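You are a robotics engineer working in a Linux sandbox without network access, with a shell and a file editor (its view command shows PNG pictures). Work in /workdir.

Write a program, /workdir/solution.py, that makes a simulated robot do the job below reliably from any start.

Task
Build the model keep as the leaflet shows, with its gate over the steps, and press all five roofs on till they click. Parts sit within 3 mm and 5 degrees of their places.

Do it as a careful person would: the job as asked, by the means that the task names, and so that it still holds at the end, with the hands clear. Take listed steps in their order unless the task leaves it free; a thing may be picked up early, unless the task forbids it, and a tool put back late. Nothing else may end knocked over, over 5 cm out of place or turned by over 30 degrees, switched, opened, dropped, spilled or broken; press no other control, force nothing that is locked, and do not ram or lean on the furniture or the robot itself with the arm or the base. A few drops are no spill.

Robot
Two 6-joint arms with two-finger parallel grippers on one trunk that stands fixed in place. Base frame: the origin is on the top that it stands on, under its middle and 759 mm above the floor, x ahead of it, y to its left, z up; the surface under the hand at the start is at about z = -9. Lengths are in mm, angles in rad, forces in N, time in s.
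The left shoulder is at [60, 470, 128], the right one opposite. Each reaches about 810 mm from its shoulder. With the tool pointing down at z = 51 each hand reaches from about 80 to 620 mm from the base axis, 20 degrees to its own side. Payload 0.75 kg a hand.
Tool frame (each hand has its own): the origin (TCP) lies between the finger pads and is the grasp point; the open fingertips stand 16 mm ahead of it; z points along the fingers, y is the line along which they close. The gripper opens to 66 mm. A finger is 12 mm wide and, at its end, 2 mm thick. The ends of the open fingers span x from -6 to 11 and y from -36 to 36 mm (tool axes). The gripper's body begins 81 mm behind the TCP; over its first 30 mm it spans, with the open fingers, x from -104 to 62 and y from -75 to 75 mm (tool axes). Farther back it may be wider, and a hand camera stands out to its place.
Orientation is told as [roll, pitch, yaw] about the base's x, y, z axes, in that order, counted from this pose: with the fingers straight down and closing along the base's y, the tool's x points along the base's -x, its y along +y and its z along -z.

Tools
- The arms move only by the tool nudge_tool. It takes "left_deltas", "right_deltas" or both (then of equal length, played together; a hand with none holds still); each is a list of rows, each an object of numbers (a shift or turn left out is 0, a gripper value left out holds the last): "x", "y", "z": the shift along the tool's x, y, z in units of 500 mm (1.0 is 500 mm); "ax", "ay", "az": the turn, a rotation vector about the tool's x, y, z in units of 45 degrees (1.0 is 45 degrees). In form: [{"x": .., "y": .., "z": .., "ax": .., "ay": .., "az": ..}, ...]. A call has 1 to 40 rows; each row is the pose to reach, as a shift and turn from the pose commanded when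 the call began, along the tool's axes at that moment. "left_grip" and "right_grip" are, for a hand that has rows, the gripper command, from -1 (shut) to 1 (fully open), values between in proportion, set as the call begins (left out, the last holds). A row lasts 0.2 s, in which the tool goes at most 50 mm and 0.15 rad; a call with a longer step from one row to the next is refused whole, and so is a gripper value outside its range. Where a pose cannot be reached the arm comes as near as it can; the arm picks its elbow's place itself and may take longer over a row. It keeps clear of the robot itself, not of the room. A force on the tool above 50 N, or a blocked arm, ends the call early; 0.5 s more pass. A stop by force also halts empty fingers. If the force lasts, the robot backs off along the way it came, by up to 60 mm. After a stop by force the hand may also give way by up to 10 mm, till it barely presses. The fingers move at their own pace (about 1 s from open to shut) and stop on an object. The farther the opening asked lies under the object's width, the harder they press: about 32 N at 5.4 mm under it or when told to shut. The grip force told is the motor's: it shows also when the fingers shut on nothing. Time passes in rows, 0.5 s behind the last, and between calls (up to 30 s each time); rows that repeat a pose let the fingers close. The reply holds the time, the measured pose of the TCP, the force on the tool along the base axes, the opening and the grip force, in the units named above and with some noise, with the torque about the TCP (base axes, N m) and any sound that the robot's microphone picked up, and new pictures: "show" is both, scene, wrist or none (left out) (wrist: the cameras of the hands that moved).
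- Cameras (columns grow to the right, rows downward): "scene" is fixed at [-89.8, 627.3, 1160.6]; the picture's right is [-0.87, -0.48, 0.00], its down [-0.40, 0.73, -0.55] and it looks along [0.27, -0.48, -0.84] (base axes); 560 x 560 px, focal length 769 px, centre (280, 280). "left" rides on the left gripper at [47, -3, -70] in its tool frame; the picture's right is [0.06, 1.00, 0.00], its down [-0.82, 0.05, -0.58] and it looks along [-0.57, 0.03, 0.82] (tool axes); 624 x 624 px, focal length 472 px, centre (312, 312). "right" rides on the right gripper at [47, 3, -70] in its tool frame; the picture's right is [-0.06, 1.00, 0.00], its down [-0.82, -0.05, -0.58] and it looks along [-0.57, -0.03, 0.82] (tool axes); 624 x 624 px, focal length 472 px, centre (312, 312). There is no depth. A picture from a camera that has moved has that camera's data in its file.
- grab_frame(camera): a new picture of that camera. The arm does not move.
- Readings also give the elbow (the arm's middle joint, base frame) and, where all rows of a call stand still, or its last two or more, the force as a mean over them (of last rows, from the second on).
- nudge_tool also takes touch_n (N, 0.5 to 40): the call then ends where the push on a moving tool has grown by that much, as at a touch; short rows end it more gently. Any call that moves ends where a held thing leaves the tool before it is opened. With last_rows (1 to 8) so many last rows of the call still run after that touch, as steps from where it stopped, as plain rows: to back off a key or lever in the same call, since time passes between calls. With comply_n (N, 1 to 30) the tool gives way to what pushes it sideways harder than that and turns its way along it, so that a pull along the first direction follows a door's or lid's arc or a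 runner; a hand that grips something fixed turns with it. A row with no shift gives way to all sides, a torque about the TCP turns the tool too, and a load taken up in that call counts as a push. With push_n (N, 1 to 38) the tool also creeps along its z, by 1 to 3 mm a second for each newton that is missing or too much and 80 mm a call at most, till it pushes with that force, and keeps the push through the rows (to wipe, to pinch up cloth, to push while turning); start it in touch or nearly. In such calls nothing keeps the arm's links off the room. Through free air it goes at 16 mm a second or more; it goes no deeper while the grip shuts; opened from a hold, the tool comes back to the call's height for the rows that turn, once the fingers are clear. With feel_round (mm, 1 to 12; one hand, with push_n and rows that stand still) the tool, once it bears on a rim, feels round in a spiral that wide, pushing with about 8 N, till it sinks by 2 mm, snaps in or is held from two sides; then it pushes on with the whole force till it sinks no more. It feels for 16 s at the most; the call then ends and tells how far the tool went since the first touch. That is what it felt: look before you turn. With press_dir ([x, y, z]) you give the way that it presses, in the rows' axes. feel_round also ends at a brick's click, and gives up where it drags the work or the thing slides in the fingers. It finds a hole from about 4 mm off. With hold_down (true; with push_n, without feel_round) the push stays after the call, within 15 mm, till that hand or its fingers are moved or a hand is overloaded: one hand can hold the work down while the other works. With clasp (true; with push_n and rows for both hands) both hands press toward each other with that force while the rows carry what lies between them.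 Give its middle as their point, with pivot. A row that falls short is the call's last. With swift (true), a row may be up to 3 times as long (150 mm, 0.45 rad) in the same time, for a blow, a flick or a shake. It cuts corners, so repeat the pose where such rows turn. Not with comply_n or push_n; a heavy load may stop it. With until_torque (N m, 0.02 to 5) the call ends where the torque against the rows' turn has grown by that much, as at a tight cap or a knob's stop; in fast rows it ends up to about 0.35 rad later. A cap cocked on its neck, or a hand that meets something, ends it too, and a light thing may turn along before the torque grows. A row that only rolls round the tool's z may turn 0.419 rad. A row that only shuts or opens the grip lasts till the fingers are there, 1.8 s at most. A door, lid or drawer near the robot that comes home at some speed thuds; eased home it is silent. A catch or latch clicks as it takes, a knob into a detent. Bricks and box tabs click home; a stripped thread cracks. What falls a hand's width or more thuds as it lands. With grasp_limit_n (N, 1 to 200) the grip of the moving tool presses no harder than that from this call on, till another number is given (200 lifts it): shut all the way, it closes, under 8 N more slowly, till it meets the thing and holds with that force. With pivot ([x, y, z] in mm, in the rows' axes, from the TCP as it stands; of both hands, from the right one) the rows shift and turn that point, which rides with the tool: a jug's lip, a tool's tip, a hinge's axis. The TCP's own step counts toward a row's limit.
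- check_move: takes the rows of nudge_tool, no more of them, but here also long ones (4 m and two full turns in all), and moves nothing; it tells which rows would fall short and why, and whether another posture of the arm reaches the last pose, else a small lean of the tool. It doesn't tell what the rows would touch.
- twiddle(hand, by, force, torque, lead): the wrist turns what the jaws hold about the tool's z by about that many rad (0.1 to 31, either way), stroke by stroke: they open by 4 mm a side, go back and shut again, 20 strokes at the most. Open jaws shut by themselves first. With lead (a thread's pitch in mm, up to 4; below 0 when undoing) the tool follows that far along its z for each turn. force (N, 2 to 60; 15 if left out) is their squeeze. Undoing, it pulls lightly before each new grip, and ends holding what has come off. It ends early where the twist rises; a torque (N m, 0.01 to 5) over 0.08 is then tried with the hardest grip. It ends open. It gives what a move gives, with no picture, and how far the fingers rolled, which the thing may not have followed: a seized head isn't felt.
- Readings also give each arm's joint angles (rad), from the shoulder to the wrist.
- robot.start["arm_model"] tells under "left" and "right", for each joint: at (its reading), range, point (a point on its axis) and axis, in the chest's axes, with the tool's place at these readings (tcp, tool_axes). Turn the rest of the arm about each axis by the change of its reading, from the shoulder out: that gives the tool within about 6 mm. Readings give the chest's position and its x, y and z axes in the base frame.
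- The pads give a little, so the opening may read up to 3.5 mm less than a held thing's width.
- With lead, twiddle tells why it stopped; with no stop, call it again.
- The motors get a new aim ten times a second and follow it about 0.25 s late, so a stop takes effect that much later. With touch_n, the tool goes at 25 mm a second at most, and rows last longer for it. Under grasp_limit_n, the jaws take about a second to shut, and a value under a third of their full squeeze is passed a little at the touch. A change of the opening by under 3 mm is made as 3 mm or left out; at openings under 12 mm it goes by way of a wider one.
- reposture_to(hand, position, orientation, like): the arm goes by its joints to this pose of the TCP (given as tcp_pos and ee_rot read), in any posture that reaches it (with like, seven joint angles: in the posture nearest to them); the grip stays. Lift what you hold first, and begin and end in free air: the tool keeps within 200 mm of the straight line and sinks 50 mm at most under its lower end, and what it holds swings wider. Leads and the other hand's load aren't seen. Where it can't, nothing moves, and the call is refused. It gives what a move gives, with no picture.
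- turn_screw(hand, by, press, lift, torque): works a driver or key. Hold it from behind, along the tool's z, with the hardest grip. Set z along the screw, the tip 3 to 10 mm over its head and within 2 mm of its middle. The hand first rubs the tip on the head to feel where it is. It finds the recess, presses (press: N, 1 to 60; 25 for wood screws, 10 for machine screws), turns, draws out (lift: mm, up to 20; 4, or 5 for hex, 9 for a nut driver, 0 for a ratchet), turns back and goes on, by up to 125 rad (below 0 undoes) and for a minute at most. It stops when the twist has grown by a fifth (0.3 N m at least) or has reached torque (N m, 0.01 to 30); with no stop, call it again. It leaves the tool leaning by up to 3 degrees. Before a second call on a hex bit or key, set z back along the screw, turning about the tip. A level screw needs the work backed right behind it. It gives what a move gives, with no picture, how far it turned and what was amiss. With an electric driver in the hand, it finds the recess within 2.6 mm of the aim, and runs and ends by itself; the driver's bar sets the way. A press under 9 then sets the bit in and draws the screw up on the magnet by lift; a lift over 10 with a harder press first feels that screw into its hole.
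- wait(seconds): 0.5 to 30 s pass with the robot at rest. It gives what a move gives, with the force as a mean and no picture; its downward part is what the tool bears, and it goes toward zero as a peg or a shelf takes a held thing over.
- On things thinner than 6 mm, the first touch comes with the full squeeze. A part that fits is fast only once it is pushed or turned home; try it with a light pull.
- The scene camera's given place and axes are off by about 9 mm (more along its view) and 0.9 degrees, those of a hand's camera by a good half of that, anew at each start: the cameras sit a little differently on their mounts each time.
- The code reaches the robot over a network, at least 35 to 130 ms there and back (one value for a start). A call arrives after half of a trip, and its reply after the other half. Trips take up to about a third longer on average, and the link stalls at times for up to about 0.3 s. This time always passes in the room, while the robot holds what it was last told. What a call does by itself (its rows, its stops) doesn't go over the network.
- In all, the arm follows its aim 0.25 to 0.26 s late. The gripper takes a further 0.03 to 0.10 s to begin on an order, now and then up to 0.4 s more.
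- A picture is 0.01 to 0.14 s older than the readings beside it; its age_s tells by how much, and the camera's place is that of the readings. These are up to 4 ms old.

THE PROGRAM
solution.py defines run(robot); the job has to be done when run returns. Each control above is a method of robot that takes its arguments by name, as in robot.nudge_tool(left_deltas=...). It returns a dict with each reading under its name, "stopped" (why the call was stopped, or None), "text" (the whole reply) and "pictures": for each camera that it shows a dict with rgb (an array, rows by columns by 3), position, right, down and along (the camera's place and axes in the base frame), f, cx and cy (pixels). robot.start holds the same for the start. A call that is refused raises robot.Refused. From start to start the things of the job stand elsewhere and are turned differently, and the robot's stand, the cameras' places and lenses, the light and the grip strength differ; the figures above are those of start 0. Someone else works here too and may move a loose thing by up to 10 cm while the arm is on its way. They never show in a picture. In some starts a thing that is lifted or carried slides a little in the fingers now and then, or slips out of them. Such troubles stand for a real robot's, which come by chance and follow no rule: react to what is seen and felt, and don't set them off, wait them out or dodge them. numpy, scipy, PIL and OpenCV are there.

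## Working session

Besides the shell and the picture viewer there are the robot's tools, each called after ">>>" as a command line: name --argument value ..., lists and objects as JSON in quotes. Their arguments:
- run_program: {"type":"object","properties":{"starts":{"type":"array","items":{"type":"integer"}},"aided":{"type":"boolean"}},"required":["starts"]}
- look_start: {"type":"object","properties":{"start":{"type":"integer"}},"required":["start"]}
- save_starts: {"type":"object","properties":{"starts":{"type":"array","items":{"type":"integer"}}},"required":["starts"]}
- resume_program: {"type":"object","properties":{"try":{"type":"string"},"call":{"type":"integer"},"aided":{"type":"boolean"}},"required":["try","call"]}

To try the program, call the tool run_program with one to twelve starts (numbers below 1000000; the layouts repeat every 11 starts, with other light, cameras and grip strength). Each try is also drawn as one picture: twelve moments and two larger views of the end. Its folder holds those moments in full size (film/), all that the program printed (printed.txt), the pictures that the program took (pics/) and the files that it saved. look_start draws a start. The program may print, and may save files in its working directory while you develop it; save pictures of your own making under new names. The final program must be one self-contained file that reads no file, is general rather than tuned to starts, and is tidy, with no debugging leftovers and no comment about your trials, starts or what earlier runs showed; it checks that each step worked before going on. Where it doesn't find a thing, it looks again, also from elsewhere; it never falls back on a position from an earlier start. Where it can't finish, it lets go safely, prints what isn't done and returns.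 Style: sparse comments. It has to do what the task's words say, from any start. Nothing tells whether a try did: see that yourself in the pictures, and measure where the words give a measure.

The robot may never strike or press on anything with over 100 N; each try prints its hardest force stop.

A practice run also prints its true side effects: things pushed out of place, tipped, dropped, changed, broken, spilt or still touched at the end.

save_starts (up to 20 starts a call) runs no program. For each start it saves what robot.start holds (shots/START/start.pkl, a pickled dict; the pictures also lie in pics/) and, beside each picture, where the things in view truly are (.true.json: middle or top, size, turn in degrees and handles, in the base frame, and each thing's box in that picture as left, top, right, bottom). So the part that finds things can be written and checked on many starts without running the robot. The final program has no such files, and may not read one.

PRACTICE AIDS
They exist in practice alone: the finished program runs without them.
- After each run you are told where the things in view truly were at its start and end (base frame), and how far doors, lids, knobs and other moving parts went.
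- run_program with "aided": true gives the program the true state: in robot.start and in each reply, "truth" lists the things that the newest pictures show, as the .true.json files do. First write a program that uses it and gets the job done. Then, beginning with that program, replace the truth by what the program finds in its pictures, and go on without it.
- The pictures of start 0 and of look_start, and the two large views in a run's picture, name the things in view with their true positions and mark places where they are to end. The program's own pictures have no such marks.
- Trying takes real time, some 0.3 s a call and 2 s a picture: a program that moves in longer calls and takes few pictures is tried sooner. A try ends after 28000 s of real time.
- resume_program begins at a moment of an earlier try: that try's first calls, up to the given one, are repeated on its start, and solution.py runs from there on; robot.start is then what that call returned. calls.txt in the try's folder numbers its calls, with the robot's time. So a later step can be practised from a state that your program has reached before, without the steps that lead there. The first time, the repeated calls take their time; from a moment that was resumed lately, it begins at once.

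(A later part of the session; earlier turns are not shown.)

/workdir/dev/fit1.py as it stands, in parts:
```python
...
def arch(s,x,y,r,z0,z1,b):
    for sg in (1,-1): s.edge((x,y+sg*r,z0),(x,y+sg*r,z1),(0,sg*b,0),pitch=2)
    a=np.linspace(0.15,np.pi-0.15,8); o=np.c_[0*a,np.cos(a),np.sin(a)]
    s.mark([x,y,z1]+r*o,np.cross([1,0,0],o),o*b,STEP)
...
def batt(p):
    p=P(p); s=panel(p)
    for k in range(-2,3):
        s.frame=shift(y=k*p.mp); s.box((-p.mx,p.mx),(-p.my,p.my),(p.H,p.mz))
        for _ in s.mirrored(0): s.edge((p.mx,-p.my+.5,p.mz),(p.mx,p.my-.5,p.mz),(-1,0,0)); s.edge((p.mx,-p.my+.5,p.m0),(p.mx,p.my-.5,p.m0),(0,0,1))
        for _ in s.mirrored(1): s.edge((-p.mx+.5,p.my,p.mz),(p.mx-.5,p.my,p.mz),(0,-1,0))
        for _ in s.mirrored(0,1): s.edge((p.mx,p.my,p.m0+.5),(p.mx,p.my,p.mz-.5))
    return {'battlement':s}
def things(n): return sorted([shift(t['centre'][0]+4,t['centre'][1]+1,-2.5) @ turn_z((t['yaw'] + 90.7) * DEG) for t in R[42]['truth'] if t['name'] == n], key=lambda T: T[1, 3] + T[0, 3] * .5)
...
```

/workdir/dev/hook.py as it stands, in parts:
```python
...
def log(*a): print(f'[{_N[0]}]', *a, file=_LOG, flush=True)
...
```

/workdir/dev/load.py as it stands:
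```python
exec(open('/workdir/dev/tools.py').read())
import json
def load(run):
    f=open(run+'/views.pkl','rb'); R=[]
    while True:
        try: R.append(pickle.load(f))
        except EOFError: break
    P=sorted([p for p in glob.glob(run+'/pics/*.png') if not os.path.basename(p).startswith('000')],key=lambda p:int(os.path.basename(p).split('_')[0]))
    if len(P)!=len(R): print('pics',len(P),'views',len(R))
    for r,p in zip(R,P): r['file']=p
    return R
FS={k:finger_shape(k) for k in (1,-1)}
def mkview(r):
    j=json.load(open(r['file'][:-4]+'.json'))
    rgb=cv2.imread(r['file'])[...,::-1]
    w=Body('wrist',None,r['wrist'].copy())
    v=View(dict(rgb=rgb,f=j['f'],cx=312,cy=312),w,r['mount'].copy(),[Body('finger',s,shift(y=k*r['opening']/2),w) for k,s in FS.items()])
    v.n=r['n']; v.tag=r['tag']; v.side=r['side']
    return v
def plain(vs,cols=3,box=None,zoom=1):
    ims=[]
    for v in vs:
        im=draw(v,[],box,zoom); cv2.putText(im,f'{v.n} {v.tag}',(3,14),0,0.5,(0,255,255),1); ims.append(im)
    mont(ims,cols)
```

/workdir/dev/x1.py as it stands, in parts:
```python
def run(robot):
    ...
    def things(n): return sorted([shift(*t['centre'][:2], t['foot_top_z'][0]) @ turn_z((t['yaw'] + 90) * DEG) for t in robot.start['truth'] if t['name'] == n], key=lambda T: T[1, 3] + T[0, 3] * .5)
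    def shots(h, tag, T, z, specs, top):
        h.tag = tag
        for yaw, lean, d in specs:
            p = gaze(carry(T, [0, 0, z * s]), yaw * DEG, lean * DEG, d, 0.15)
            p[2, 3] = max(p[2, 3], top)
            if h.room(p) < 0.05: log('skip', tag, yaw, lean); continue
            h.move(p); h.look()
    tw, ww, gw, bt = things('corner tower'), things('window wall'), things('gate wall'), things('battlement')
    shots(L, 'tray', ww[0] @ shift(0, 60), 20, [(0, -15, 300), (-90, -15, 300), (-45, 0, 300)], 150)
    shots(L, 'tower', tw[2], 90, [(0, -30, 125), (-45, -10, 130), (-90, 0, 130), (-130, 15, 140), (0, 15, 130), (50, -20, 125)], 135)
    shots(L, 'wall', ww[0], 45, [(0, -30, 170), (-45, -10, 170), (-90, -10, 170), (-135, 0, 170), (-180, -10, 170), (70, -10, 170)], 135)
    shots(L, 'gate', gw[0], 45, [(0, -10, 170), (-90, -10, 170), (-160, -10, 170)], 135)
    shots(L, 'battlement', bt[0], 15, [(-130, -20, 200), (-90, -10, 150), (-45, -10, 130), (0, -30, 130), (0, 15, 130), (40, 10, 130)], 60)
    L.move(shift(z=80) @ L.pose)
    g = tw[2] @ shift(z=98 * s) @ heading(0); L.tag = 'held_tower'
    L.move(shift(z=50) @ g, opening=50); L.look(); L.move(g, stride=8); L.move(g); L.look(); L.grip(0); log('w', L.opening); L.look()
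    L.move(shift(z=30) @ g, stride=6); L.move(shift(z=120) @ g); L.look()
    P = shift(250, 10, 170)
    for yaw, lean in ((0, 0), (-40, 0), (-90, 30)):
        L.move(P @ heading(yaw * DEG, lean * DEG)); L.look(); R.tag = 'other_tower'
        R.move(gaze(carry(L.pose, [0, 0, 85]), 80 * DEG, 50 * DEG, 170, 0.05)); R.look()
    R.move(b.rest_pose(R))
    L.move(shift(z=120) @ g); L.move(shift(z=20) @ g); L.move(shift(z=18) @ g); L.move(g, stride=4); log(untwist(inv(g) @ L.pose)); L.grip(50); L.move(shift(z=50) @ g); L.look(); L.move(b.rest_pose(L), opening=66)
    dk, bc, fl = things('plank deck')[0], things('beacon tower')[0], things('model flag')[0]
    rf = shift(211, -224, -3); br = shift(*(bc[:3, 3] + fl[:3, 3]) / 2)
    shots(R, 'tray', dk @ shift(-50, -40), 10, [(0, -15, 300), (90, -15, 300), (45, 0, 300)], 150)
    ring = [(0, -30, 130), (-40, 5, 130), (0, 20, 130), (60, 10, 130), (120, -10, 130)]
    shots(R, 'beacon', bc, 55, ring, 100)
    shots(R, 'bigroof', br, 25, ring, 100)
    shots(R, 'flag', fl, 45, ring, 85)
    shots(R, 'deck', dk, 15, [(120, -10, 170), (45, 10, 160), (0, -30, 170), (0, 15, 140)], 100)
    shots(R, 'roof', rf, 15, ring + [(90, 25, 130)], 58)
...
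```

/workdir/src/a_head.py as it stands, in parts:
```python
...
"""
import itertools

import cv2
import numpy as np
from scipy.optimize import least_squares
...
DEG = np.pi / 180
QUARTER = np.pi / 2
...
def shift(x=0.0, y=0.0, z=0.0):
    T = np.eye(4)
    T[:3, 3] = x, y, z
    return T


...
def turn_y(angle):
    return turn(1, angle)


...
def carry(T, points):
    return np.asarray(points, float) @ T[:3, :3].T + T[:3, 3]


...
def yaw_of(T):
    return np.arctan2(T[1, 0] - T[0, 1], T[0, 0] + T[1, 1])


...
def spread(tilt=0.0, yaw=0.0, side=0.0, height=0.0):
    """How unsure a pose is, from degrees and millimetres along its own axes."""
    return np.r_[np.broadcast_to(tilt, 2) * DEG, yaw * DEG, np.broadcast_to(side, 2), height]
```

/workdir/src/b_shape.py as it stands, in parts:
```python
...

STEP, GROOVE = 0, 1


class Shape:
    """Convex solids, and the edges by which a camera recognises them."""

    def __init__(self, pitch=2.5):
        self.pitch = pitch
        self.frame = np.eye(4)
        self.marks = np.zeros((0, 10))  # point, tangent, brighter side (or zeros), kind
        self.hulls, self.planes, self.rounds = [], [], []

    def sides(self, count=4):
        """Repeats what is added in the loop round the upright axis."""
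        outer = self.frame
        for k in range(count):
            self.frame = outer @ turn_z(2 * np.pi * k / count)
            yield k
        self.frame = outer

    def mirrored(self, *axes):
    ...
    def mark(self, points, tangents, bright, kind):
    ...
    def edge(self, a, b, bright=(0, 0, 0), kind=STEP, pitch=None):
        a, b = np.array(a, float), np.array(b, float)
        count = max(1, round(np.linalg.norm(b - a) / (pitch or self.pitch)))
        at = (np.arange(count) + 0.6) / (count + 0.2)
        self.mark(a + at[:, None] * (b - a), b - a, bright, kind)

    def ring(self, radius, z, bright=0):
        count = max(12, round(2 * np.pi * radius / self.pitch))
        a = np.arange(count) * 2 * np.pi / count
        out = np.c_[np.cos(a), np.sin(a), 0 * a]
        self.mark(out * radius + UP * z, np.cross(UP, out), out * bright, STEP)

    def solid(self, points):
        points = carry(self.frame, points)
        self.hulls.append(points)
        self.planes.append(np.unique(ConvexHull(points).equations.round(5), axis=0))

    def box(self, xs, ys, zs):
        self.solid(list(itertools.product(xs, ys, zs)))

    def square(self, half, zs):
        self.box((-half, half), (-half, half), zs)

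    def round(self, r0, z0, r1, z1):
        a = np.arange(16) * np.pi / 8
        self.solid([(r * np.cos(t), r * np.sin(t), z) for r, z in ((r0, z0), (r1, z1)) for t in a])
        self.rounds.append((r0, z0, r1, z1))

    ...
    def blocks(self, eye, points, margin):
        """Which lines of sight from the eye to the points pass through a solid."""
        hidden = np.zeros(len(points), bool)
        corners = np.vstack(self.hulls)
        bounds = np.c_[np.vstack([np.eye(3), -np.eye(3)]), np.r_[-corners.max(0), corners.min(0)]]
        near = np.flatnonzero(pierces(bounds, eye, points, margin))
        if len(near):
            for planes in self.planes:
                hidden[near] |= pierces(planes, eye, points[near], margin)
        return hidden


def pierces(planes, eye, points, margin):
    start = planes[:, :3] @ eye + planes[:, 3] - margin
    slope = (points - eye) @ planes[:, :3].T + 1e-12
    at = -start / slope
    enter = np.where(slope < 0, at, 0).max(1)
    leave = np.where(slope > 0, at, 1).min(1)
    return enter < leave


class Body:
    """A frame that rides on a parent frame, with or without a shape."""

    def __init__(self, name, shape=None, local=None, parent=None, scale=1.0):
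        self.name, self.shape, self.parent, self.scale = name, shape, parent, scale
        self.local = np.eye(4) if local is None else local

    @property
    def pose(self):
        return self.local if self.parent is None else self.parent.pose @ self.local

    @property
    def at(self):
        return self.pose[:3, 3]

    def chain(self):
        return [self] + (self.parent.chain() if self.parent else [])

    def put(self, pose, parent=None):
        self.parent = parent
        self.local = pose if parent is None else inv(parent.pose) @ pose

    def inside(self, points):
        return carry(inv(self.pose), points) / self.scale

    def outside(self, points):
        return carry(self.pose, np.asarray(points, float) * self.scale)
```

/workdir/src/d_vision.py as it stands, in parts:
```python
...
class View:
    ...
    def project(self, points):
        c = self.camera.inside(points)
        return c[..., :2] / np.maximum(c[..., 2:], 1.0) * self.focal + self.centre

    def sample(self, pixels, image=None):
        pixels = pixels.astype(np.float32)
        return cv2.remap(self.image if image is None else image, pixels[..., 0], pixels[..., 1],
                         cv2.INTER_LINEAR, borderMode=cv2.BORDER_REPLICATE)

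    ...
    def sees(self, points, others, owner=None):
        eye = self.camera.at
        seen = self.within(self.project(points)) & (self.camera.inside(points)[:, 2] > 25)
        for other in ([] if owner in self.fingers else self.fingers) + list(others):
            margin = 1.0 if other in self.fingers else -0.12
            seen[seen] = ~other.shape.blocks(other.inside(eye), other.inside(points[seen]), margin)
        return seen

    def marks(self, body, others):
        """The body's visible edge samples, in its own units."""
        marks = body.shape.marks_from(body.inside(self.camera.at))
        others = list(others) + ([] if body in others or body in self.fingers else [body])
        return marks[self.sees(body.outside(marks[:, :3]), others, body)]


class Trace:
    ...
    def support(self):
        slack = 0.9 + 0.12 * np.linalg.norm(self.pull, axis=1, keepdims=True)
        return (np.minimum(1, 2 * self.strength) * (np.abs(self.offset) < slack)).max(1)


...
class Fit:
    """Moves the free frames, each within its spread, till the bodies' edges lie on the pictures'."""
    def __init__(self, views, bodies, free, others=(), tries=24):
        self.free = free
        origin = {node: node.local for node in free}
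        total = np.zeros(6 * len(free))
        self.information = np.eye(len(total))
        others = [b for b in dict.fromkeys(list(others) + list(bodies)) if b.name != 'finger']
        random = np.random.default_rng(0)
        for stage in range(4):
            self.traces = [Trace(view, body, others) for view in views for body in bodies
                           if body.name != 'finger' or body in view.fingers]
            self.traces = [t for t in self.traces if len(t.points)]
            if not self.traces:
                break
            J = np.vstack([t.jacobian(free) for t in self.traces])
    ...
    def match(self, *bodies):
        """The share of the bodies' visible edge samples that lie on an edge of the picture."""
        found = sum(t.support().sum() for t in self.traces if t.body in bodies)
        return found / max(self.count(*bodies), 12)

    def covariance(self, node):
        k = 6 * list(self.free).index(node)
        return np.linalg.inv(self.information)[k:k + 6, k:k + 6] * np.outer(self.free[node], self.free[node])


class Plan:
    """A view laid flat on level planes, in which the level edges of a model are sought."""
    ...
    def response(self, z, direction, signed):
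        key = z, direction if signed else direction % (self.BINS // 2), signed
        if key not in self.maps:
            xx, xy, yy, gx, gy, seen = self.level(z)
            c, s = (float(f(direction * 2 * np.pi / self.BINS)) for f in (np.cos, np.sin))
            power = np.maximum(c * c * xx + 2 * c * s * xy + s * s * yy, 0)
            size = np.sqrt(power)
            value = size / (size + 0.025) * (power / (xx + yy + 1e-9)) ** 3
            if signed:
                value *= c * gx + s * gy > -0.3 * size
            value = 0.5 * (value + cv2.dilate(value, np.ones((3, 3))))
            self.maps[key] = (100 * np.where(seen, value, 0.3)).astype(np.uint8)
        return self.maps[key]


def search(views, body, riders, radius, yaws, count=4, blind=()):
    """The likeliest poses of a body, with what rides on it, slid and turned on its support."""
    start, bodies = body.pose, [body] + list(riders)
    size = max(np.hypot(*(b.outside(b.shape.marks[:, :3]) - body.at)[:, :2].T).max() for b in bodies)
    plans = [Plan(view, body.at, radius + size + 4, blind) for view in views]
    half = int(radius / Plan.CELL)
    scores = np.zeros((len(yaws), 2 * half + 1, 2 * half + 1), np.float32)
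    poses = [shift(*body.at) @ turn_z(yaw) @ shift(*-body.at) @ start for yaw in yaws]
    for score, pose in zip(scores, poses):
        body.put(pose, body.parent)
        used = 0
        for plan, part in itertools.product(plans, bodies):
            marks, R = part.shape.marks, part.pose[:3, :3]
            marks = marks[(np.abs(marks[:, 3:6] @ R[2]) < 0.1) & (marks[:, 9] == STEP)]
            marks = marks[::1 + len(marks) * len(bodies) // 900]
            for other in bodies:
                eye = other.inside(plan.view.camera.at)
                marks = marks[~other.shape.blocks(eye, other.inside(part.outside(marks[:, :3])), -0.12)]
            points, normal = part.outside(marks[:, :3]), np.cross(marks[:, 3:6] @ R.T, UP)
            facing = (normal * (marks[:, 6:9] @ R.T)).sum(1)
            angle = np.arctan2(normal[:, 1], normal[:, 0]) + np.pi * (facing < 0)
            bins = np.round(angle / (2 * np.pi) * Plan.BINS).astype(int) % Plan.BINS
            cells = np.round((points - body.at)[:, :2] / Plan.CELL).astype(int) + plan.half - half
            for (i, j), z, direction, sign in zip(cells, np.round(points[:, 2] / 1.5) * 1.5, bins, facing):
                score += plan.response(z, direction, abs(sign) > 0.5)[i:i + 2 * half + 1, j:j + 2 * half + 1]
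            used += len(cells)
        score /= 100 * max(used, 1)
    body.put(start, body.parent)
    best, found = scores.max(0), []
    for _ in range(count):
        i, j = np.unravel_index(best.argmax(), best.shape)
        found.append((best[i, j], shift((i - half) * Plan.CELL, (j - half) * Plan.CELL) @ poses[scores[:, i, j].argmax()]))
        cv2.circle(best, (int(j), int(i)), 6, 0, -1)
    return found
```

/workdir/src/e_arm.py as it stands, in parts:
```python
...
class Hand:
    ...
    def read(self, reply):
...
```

View /workdir/pics/a.png

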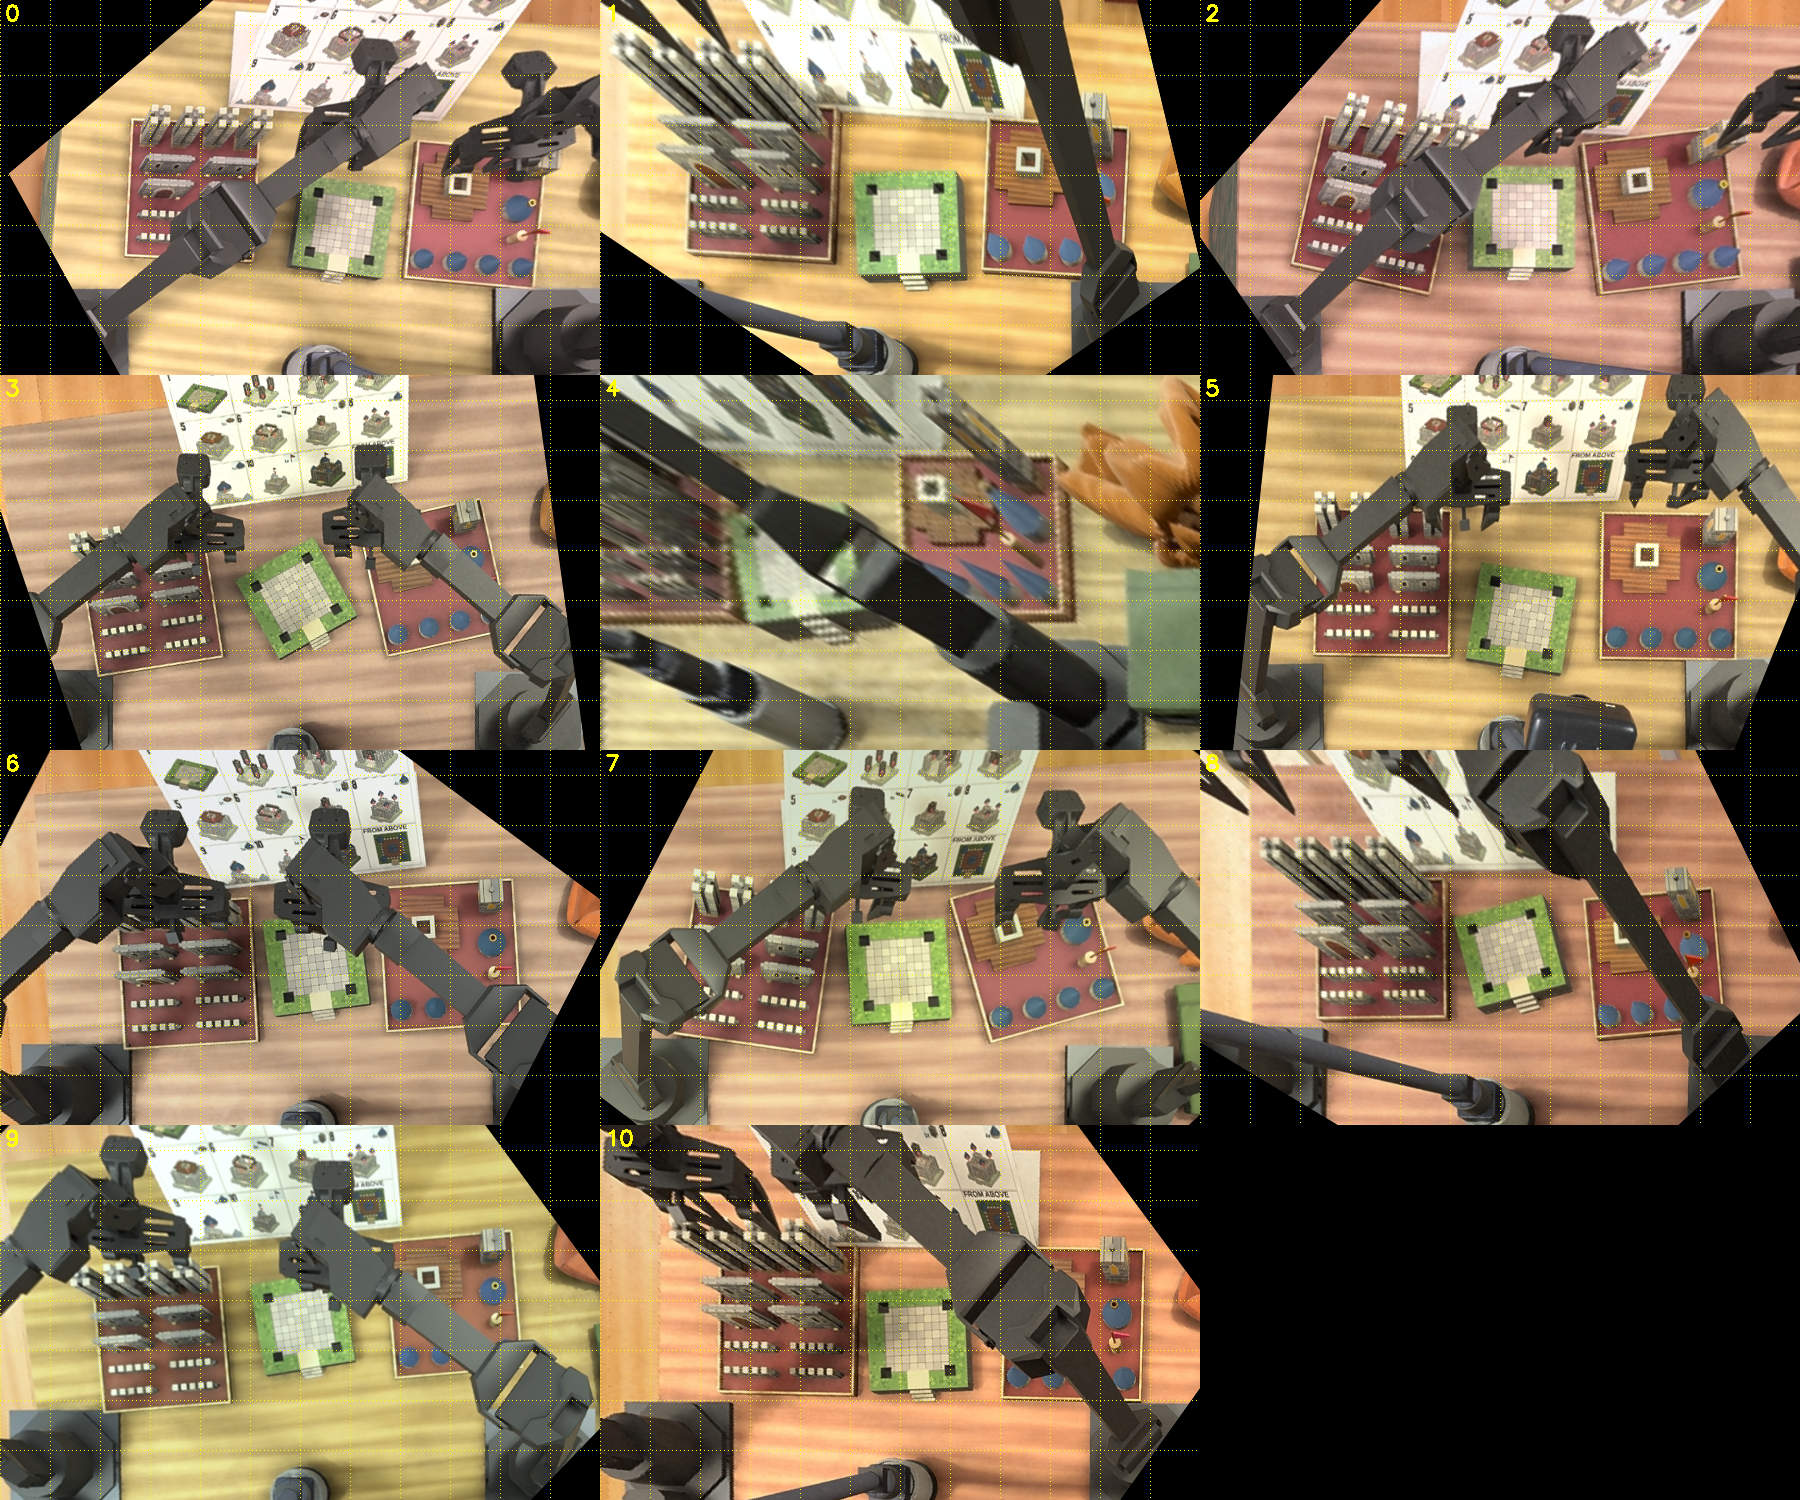

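```bash
cd /workdir && python3 - <<'E'
import re
s=open('src/b_shape.py').read()
s=s.replace('''STEP, GROOVE = 0, 1

''','''STEP, GROOVE = 0, 1
BLUE, STONE, RUDDY = (-2.0, -0.1), (-0.17, 0.22), (0.22, 3.0)  # ranges of log(red / green)

''')
s=s.replace('''    def __init__(self, pitch=2.5):
        self.pitch = pitch
        self.frame = np.eye(4)
        self.marks = np.zeros((0, 10))  # point, tangent, brighter side (or zeros), kind
        self.hulls, self.planes, self.rounds = [], [], []
''','''    def __init__(self, pitch=2.5):
        self.pitch = pitch
        self.frame = np.eye(4)
        self.marks = np.zeros((0, 10))  # point, tangent, brighter side (or zeros), kind
        self.spots = np.zeros((0, 5))  # point, range of tint
        self.hulls, self.planes, self.rounds = [], [], []
''')
s=s.replace('''    def solid(self, points):''','''    def arch(self, x, y, radius, sill, spring, bright=0):
        for sign in (1, -1):
            self.edge((x, y + sign * radius, sill), (x, y + sign * radius, spring), (0, sign * bright, 0), pitch=2)
        a = np.linspace(0.15, np.pi - 0.15, int(3 + 1.2 * radius))
        out = np.c_[0 * a, np.cos(a), np.sin(a)]
        self.mark([x, y, spring] + radius * out, np.cross([1, 0, 0], out), out * bright, STEP)

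    def paint(self, tint, xs, ys, zs):
        points = carry(self.frame, list(itertools.product(xs, ys, zs)))
        self.spots = np.vstack([self.spots, np.c_[points, np.tile(tint, (len(points), 1))]])

    def solid(self, points):''')
s=s.replace('''    def square(self, half, zs):
        self.box((-half, half), (-half, half), zs)
''','''    def taper(self, *levels):
        """A solid through rectangles, each given by its half sizes and its height."""
        self.solid([(i * x, j * y, z) for x, y, z in levels for i in (1, -1) for j in (1, -1)])
''')
s=s.replace('''        hidden = np.zeros(len(points), bool)
        corners = np.vstack(self.hulls)
        bounds = np.c_[np.vstack([np.eye(3), -np.eye(3)]), np.r_[-corners.max(0), corners.min(0)]]
        near = np.flatnonzero(pierces(bounds, eye, points, margin))
        if len(near):
            for planes in self.planes:
                hidden[near] |= pierces(planes, eye, points[near], margin)
        return hidden
''','''        hidden = np.zeros(len(points), bool)
        near = np.flatnonzero(pierces(self.bounds, eye, points, margin))
        if len(near):
            for planes in self.planes:
                hidden[near] |= pierces(planes, eye, points[near], margin)
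        return hidden

    def distance(self, points, limit):
        """How near the points come to the solids, up to the limit; below 0 one is inside."""
        points = points[(points @ self.bounds[:, :3].T + self.bounds[:, 3]).max(1) < limit]
        if not len(points):
            return limit
        return min([limit] + [(points @ p[:, :3].T + p[:, 3]).max(1).min() for p in self.planes])

    @cached_property
    def corners(self):
        return np.vstack(self.hulls)

    @cached_property
    def bounds(self):
        return np.c_[np.vstack([np.eye(3), -np.eye(3)]), np.r_[-self.corners.max(0), self.corners.min(0)]]

    @cached_property
    def cloud(self):
        """Points spread over the solids' faces."""
        points = []
        for hull in self.hulls:
            for triangle in hull[ConvexHull(hull).simplices]:
                n = int(np.ptp(triangle, axis=0).max() / (2 * self.pitch)) + 1
                points.append(np.array([(i, j, n - i - j) for i in range(n + 1) for j in range(n + 1 - i)]) @ triangle / n)
        points = np.vstack(points)
        return np.vstack([self.corners, points[np.unique(points // (4 * self.pitch), axis=0, return_index=True)[1]]])
''')
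s=s.replace('''    def inside(self, points):''','''    @property
    def corners(self):
        return self.outside(self.shape.corners)

    def distance(self, points, limit):
        return self.shape.distance(self.inside(points), limit / self.scale) * self.scale

    def inside(self, points):''')
open('src/b_shape.py','w').write(s)
s=open('src/a_head.py').read()
s=s.replace('import itertools\n','import itertools\nfrom dataclasses import dataclass\nfrom functools import cached_property\n')
open('src/a_head.py','w').write(s)
E
cat > src/c_kit.py <<'E'
# ---------------------------------------------------------------- the kit

SOCKET_AT = 58.75
BASE_HEIGHT, TRAY_DEPTH = 20.7, 16.7  # the table and the trays' floors, below the base's top
TOWER_HEIGHT, TOWER_PEG = 83.7, 14.0
WALL_HEIGHT, DECK_HEIGHT, COLLAR_HEIGHT = 55.0, 5.2, 18.4
BEACON_HEIGHT, BEACON_PEG = 55.2, 11.3
STUD_HEIGHT, FERRULE_HEIGHT, FLAG_DEPTH = 7.6, 38.1, 19.0


def finger_shape(side):
    s = Shape(1.5)
    s.frame = np.diag([1.0, side, 1, 1])
    far, near, outer = (-1.6, -0.1, 15.9), (8.2, 0, 16.1), (8.2, 1.65, 16.1)
    s.edge(far, near, (0, -1, 0), pitch=0.8)
    s.edge(far, (-19.8, 5.0, -34.1), (0, -1, 0))
    s.edge(outer, (16.1, 19.7, -23.9), (1, 0, 0))
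    s.solid([far, near, outer, (-1.6, 1.65, 15.9)] + list(itertools.product((-27.0, 22.1), (7.1, 33.3), [-54])))
    s.box((-27, 23), (12, 40), (-81, -42))
    return s


def palm_shape():
    s = Shape(4.0)
    s.box((-35, 35), (-75, 75), (-115, -81))
    s.box((-104, -35), (-28, 28), (-150, -81))
    s.box((38, 62), (-16, 16), (-100, -62))
    s.box((-40, 40), (-40, 40), (-230, -115))
    return s


def base_shape():
    s = Shape(3.5)
    s.taper((90, 90, -BASE_HEIGHT), (90, 90, 0))
    for k in s.sides():
        for _ in s.mirrored(1):
            s.edge((90, 22 if k == 2 else 0, 0), (90, 90, 0))
            for sign in (1, -1):
                x = SOCKET_AT + sign * 9.85
                s.edge((x, SOCKET_AT - 9, 0), (x, SOCKET_AT + 9, 0), (sign, 0, 0), pitch=2)
        for i, j in itertools.product(range(-3, 4), range(4)):
            s.edge((14.38 * i, 14.38 * j + 3, 0), (14.38 * i, 14.38 * j + 11, 0), kind=GROOVE)
    for _ in s.mirrored(1):
        s.edge((-89, 20.4, 0), (-61, 20.4, 0), (0, -1, 0))
    s.box((-107, -90), (-19, 19), (-BASE_HEIGHT, -15))
    return s


def add_stud(s, z):
    top, shoulder = z + STUD_HEIGHT, z + STUD_HEIGHT - 1.45
    s.round(4.69, z, 4.69, shoulder)
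    s.ring(4.69, shoulder)
    s.ring(3.26, top)


def add_peg(s, half, length):
    end, shoulder = half - 1.9, 2.7 - length
    s.taper((half, half, 0), (half, half, shoulder), (end, end, -length))
    for _ in s.sides():
        s.edge((half, half, -1), (half, half, shoulder))
        s.edge((half, -half, shoulder), (half, half, shoulder))


def tower_shape():
    s = Shape(2.0)
    top, cap = TOWER_HEIGHT, TOWER_HEIGHT - 5
    s.taper((11.38, 11.38, 0), (11.38, 11.38, top))
    for _ in s.mirrored(0, 1):
        s.solid([(x, y, z) for gap, z in ((3.6, 0), (3.6, cap), (5.4, top)) for x in (gap, 17.05) for y in (gap, 16.5)])
        s.edge((17.05, 16.5, 1), (17.05, 16.5, cap - 1), pitch=3)
        s.paint(STONE, [11], [11], [top])
    for k in s.sides():
        face, corner = (16.5, 17.05) if k % 2 else (17.05, 16.5)
        s.edge((11.38, -4, top), (11.38, 4, top))
        s.paint(STONE, [face], (-10, 10), (15, 45, 65))
        for _ in s.mirrored(1):
            s.edge((17.06, 5.4, top), (17.06, 17.06, top))
            s.edge((5.4, 5.4, top), (5.4, 17.06, top))
            s.edge((17.06, 3.2, cap), (17.06, 17.06, cap), (0, 0, 1), pitch=3)
            s.edge((face, 3.65, 1), (face, 3.65, cap), (0, 1, 0), pitch=5)
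            s.edge((face, 3.65, 0.4), (face, corner, 0.4))
            for course in range(1, 8):
                s.edge((face, 5, 9.83 * course), (face, 15, 9.83 * course), kind=GROOVE, pitch=10)
    add_peg(s, 9.55, TOWER_PEG)
    add_stud(s, top)
    return s


def panel_shape(half, height):
    """Masonry with a tongue at each end."""
    s = Shape(2.5)
    top = height - 0.55
    s.taper((half, 40.55, 0.5), (half, 40.55, top))
    s.taper((2.1, 45.2, 0), (2.91, 46.54, 3.3), (2.91, 46.54, height))
    for _ in s.mirrored(0, 1):
        s.edge((half, 0, top), (half, 40.55, top))
        s.edge((half, 0, 0.5), (half, 40.55, 0.5))
        s.edge((half, 40.55, 1), (half, 40.55, top), pitch=3.5)
        s.edge((2.91, 40.55, top), (half, 40.55, top), pitch=1.4)
        s.edge((2.91, 41, height), (2.91, 46.54, height), pitch=1.8)
        s.edge((0, 46.54, height), (2.91, 46.54, height), pitch=0.9)
        s.edge((2.91, 46.54, 3.3), (2.91, 46.54, height))
    return s


def wall_shape():
    s = panel_shape(6.43, WALL_HEIGHT)
    s.paint(STONE, [0], (-30, -10, 10, 30), [WALL_HEIGHT])
    for _ in s.mirrored(0, 1):
        s.arch(6.97, 18, 3.72, 25.5, 38.5, 1)
        s.edge((6.97, 14.3, 25.5), (6.97, 21.7, 25.5), (0, 0, -1), pitch=1.5)
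        s.paint(STONE, [6.43], [6], (12, 20, 28))
    return s


def gate_shape():
    s = panel_shape(6.43, WALL_HEIGHT)
    s.paint(STONE, [0], (-30, -10, 10, 30), [WALL_HEIGHT])
    s.taper((7.4, 19, 0.5), (7.4, 19, 22))
    for _ in s.mirrored(0):
        s.arch(7.6, 0, 15.2, 1, 23, 1)
        s.paint(RUDDY, [7.6], (-6, 6), (12, 20, 28))
    return s


def battlement_shape():
    s = panel_shape(5.5, 12.3)
    for k in range(-2, 3):
        s.frame = shift(y=17.08 * k)
        s.taper((5.64, 5.17, 11.7), (5.64, 5.17, 20.7))
        s.paint(STONE, [0], [0], [20.7])
        for _ in s.mirrored(0):
            s.edge((5.64, -4.7, 20.7), (5.64, 4.7, 20.7), (-1, 0, 0))
            s.paint(STONE, [5.64], [0], (6, 16))
        for _ in s.mirrored(1):
            s.edge((-5.1, 5.17, 20.7), (5.1, 5.17, 20.7), (0, -1, 0))
        for _ in s.mirrored(0, 1):
            s.edge((5.64, 5.17, 12.8), (5.64, 5.17, 20.2))
    return s


def deck_shape():
    s = Shape(3.0)
    floor, top = DECK_HEIGHT, COLLAR_HEIGHT
    for x, y in ((65.84, 41.05), (41.05, 65.84)):
        s.taper((x - 1.7, y - 1.7, 0), (x, y, 1.7), (x, y, floor))
    for _ in s.sides():
        s.box((12.8, 20.95), (-20.95, 20.95), (floor, top))
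        s.edge((20.95, -20.95, top), (20.95, 20.95, top), (-1, 0, 0), pitch=2)
        s.edge((12.8, -12.8, top), (12.8, 12.8, top), (1, 0, 0), pitch=1.5)
        s.edge((20.95, -20.95, floor), (20.95, 20.95, floor))
        s.edge((20.95, 20.95, floor), (20.95, 20.95, top))
        s.paint(STONE, [17], (-8, 8), [top])
        s.paint(RUDDY, [48], (-20, 20), [floor])
        for z in (1.7, floor):
            s.edge((65.84, -41.05, z), (65.84, 41.05, z))
            for _ in s.mirrored(1):
                s.edge((41.05, 41.05, z), (65.84, 41.05, z))
    return s


def beacon_shape():
    s = Shape(2.0)
    top = BEACON_HEIGHT - 0.6
    s.taper((20.73, 20.56, 0.5), (20.73, 20.56, top))
    for k in s.sides():
        face, corner = (20.56, 20.73) if k % 2 else (20.73, 20.56)
        s.edge((face, -corner, top), (face, corner, top))
        s.edge((face, -corner, 0.5), (face, corner, 0.5))
        s.edge((face, corner, 0.5), (face, corner, top), pitch=3)
        s.arch(21.3, 0, 4.79, 23.7, 39.7)
        s.edge((21.3, -4.79, 23.7), (21.3, 4.79, 23.7))
        s.paint(STONE, [face], (-13, 13), (12, 40))
        s.paint(STONE, [12], [12], [top])
    add_peg(s, 12.5, BEACON_PEG)
    add_stud(s, BEACON_HEIGHT)
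    return s


def roof_shape(radius=19.9, tip=0.75, height=36.2):
    s = Shape(2.0)
    s.round(radius, 0, radius, 9.55)
    s.round(radius, 9.55, tip, height)
    s.ring(radius, 0)
    s.ring(radius, 9.55)
    for _ in s.sides(8):
        s.paint(BLUE, [0.7 * radius + 0.3 * tip], [0], [0.7 * 9.55 + 0.3 * height])
    return s


def small_roof_shape():
    s = roof_shape()
    s.ring(0.75, 36.2)
    return s


def big_roof_shape():
    s = roof_shape(26.6, 6.95, 34.4)
    s.round(6.45, 34.4, 6.45, FERRULE_HEIGHT)
    s.ring(6.45, FERRULE_HEIGHT)
    s.ring(6.45, 34.4)
    s.ring(4.39, FERRULE_HEIGHT, 1)
    return s


def flag_shape():
    s = Shape(1.5)
    s.round(2.33, 2, 2.33, 58.5)
    s.taper((1, 1, 0), (1, 1, 60))
    pennant = [(-2.5, 57.7), (-28.6, 50.2), (-28.6, 45.5), (-2.5, 38.1)]
    s.solid([(x, y, z) for x in (-1.48, 1.48) for y, z in pennant])
    s.paint(RUDDY, [0], [-15.5], [54.1])
    for _ in s.mirrored(0):
        s.paint(RUDDY, [1.48], (-8, -14, -20), [48])
        for a, b in zip(pennant, pennant[1:]):
            s.edge((1.48, *a), (1.48, *b))
    return s


@dataclass(eq=False)
class Kind:
    """A sort of part.

    turns: in how many yaws it is the same (0 if round). foot: how far it reaches below its origin.
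    pinches: (point, the hand's heading, width) at which it can be held. falls: ways to lie when not upright.
    """
    name: str
    count: int
    shape: Shape
    turns: int
    foot: float
    pinches: list
    falls: tuple = ()


def all_round(height, width, count):
    return [((0, 0, height), 2 * np.pi * k / count, width) for k in range(count)]


def edgewise(spots, width):
    return [((0, y, z), yaw, width) for y, z in spots for yaw in (QUARTER, -QUARTER)]


ON_SIDE = (turn_y(QUARTER),)
WALL_PINCHES = edgewise([(0, 41), (17, 41), (-17, 41)], 13.3)
TOWER = Kind('corner tower', 4, tower_shape(), 4, TOWER_PEG, all_round(68, 34.1, 4), ON_SIDE)
WALL = Kind('window wall', 3, wall_shape(), 2, 0, WALL_PINCHES, ON_SIDE)
GATE = Kind('gate wall', 1, gate_shape(), 2, 0, WALL_PINCHES, ON_SIDE)
BATTLEMENT = Kind('battlement', 4, battlement_shape(), 2, 0, edgewise([(0, 8.5), (17, 8.5), (-17, 8.5)], 11.3), ON_SIDE)
DECK = Kind('plank deck', 1, deck_shape(), 2, 0, all_round(11.5, 41.9, 4))
BEACON = Kind('beacon tower', 1, beacon_shape(), 4, BEACON_PEG, all_round(40, 41.7, 4), ON_SIDE)
ROOF = Kind('small roof', 4, small_roof_shape(), 0, 0, all_round(5.5, 39.8, 24))
BIG_ROOF = Kind('big roof', 1, big_roof_shape(), 0, 0, all_round(5.5, 53.2, 24))
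FLAG = Kind('flag', 1, flag_shape(), 1, 1.3, edgewise([(0, 48)], 4.7))
KINDS = TOWER, WALL, GATE, BATTLEMENT, DECK, BEACON, BIG_ROOF, ROOF, FLAG


class Part(Body):
    def __init__(self, kind, pose, scale):
        super().__init__(kind.name, kind.shape, pose, None, scale)
        self.kind = kind


E
python3 - <<'E'
s=open('/workdir/src/d_vision.py').read()
s=s.replace('''    def covariance(self, node):''','''    def likeness(self, body):
        """The match of the body's edges, lessened where its colours are wrong."""
        agree = []
        for view in self.views:
            spots = body.shape.spots[view.sees(body.outside(body.shape.spots[:, :3]), self.others)]
            if len(spots):
                colour = view.sample(view.project(body.outside(spots[:, :3]))[None])[0] + 6
                tint = np.log(colour[:, 0] / colour[:, 1])
                agree += list((tint > spots[:, 3] - 0.2 * (colour[:, 0] > 250)) & (tint < spots[:, 4]))
        return self.match(body) * min(1, 1.1 * (sum(agree) + 1) / (len(agree) + 1))

    def covariance(self, node):''')
s=s.replace("        self.free = free\n","        self.views, self.free = views, free\n")
s=s.replace("        others = [b for b in dict","        self.others = others = [b for b in dict")
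s=s.replace('''def search(views, body, riders, radius, yaws, count=4, blind=()):
    """The likeliest poses of a body, with what rides on it, slid and turned on its support."""
    start, bodies = body.pose, [body] + list(riders)
    size = max(np.hypot(*(b.outside(b.shape.marks[:, :3]) - body.at)[:, :2].T).max() for b in bodies)
    plans = [Plan(view, body.at, radius + size + 4, blind) for view in views]
''','''def search(views, body, riders, radius, yaws, count=4, blind=()):
    """The likeliest poses of a body, with what rides on it, slid and turned on its support."""
    start, bodies = body.pose, [body] + list(riders)
    size = max(np.hypot(*(b.corners - body.at)[:, :2].T).max() for b in bodies)
    plans = [Plan(view, body.at, radius + size + 4, blind) for view in views]
''')
s=s.replace('''        used = 0
''','''        used, total = 0, np.zeros(score.shape, np.uint16)
''')
s=s.replace("R[2]) < 0.1)","R[2]) < 0.3)").replace("len(bodies) // 900]","len(bodies) // int(60 + 4 * size)]")
s=s.replace("                score += plan.response","                total += plan.response").replace("        score /= 100 * max(used, 1)","        score[:] = total / (32 * max(used, 1))").replace("(100 * np.where(seen, value, 0.3)).astype(np.uint8)","(32 * np.where(seen, value, 0.3)).astype(np.uint8)")
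open('/workdir/src/d_vision.py','w').write(s)
E
cat > /tmp/t.py <<'E'
exec(open('/workdir/dev/fit1.py').read())
import time
B=cal['base']
for ns,sg in (((42,44,46),1),((123,125,127),-1)):
    vs=[view(n) for n in ns]
    for k in KINDS:
        t=time.time()
        p=Part(k,shift(B[0,3]+50,B[1,3]+280*sg,B[2,3]+(k.foot-TRAY_DEPTH)*S),S)
        size=np.hypot(*k.shape.corners[:,:2].T).max()
        yaws=np.arange(-np.pi/k.turns,np.pi/k.turns,3/size) if k.turns else [0]
        c=search(vs,p,[],190,yaws,k.count+3); t1=time.time()-t; o=[]
        for sc,T in c:
            p.local=T; f=Fit(vs,[p],{p:spread(.3,2,1.5,.7)},tries=6); o.append(f'({p.at[0]:.0f},{p.at[1]:.0f},{yaw_of(p.pose)/DEG:.0f}) {sc:.2f} {f.match(p):.2f} {f.likeness(p):.2f}')
        print(k.name,'%.1f %.1f'%(t1,time.time()-t),' | '.join(o))
E
OMP_NUM_THREADS=1 python3 /tmp/t.py
```

```text
corner tower 0.5 0.9 (437,271,-1) 0.58 0.79 0.79 | (435,138,-2) 0.51 0.77 0.77 | (436,205,-1) 0.47 0.75 0.75 | (439,337,-2) 0.46 0.83 0.83 | (413,271,3) 0.44 0.35 0.27 | (425,272,-1) 0.41 0.35 0.33 | (437,249,-3) 0.40 0.37 0.33
window wall 0.7 1.0 (321,176,-1) 0.70 0.91 0.91 | (372,175,-1) 0.68 0.86 0.86 | (324,305,-1) 0.67 0.80 0.48 | (375,304,-1) 0.66 0.89 0.89 | (321,183,-1) 0.61 0.62 0.62 | (321,169,-1) 0.60 0.58 0.58
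gate wall 0.6 0.7 (324,305,-1) 0.71 0.90 0.74 | (372,175,-1) 0.70 0.75 0.35 | (321,176,-1) 0.69 0.81 0.31 | (375,304,-1) 0.68 0.74 0.33
battlement 0.7 1.0 (274,306,-1) 0.77 0.84 0.84 | (271,177,-1) 0.75 0.84 0.84 | (223,178,-1) 0.70 0.81 0.81 | (226,307,-1) 0.68 0.83 0.83 | (274,324,-1) 0.65 0.68 0.60 | (274,288,-1) 0.64 0.66 0.58 | (271,159,-1) 0.63 0.62 0.59
plank deck 1.1 1.3 (438,305,-91) 0.34 0.29 0.13 | (310,299,-91) 0.34 0.30 0.21 | (426,305,-1) 0.33 0.29 0.09 | (337,303,89) 0.33 0.26 0.17
beacon tower 0.6 0.7 (422,294,0) 0.42 0.34 0.19 | (430,244,-18) 0.41 0.42 0.34 | (430,341,4) 0.41 0.36 0.29 | (355,343,1) 0.41 0.34 0.21
big roof 0.3 0.5 (399,340,0) 0.35 0.33 0.02 | (454,345,-0) 0.34 0.32 0.02 | (452,315,0) 0.34 0.30 0.02 | (453,229,-0) 0.34 0.31 0.02
small roof 0.2 0.4 (444,346,0) 0.40 0.43 0.02 | (448,322,-0) 0.39 0.35 0.02 | (394,345,0) 0.37 0.34 0.02 | (435,201,0) 0.37 0.38 0.03 | (441,243,-0) 0.37 0.31 0.02 | (465,307,0) 0.37 0.42 0.03 | (456,306,-0) 0.37 0.38 0.02
flag 1.2 1.3 (315,286,177) 0.76 0.61 0.05 | (316,324,-0) 0.75 0.51 0.08 | (327,210,-0) 0.73 0.44 0.03 | (331,222,0) 0.73 0.43 0.15
corner tower 0.5 0.9 (342,-290,1) 0.38 0.32 0.11 | (371,-278,-1) 0.37 0.26 0.11 | (331,-290,1) 0.37 0.32 0.07 | (344,-322,0) 0.37 0.28 0.04 | (324,-322,-1) 0.36 0.29 0.04 | (340,-296,-5) 0.36 0.32 0.06 | (397,-408,2) 0.36 0.27 0.16
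window wall 0.7 0.9 (313,-286,-1) 0.52 0.39 0.02 | (312,-293,-1) 0.50 0.35 0.02 | (416,-288,-4) 0.49 0.30 0.05 | (326,-291,-4) 0.49 0.43 0.02 | (313,-274,-3) 0.49 0.42 0.02 | (327,-286,-3) 0.48 0.40 0.01
gate wall 0.5 0.7 (313,-286,-1) 0.49 0.33 0.25 | (420,-284,-1) 0.48 0.32 0.27 | (313,-293,-1) 0.47 0.32 0.24 | (327,-286,-3) 0.47 0.40 0.27
battlement 0.7 1.0 (356,-267,1) 0.41 0.40 0.19 | (357,-302,0) 0.41 0.37 0.17 | (308,-283,-1) 0.40 0.34 0.01 | (364,-348,89) 0.37 0.29 0.01 | (358,-248,-2) 0.37 0.35 0.12 | (487,-192,1) 0.37 0.30 0.30 | (376,-204,87) 0.37 0.27 0.10
plank deck 1.1 1.4 (374,-283,-1) 0.80 0.94 0.94 | (384,-283,-1) 0.49 0.62 0.54 | (366,-282,-1) 0.49 0.57 0.56 | (395,-283,89) 0.43 0.52 0.38
beacon tower 0.6 0.8 (417,-418,-1) 0.53 0.89 0.89 | (416,-426,-1) 0.44 0.46 0.41 | (356,-283,2) 0.43 0.36 0.15 | (347,-337,-1) 0.43 0.38 0.03
big roof 0.4 0.5 (336,-416,0) 0.78 0.96 0.96 | (336,-416,0) 0.40 0.96 0.96 | (208,-225,0) 0.39 0.42 0.24 | (223,-221,0) 0.38 0.37 0.17
small roof 0.2 0.4 (213,-362,-0) 0.71 0.93 0.93 | (216,-224,0) 0.61 0.88 0.86 | (215,-293,0) 0.60 0.94 0.94 | (211,-431,-0) 0.51 0.91 0.91 | (218,-231,-0) 0.43 0.44 0.44 | (373,-283,-0) 0.42 0.33 0.02 | (383,-284,-0) 0.41 0.35 0.02
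flag 1.3 1.4 (273,-415,-1) 0.76 0.77 0.77 | (273,-443,-178) 0.72 0.36 0.36 | (272,-406,4) 0.70 0.58 0.58 | (274,-450,-176) 0.69 0.43 0.43
```

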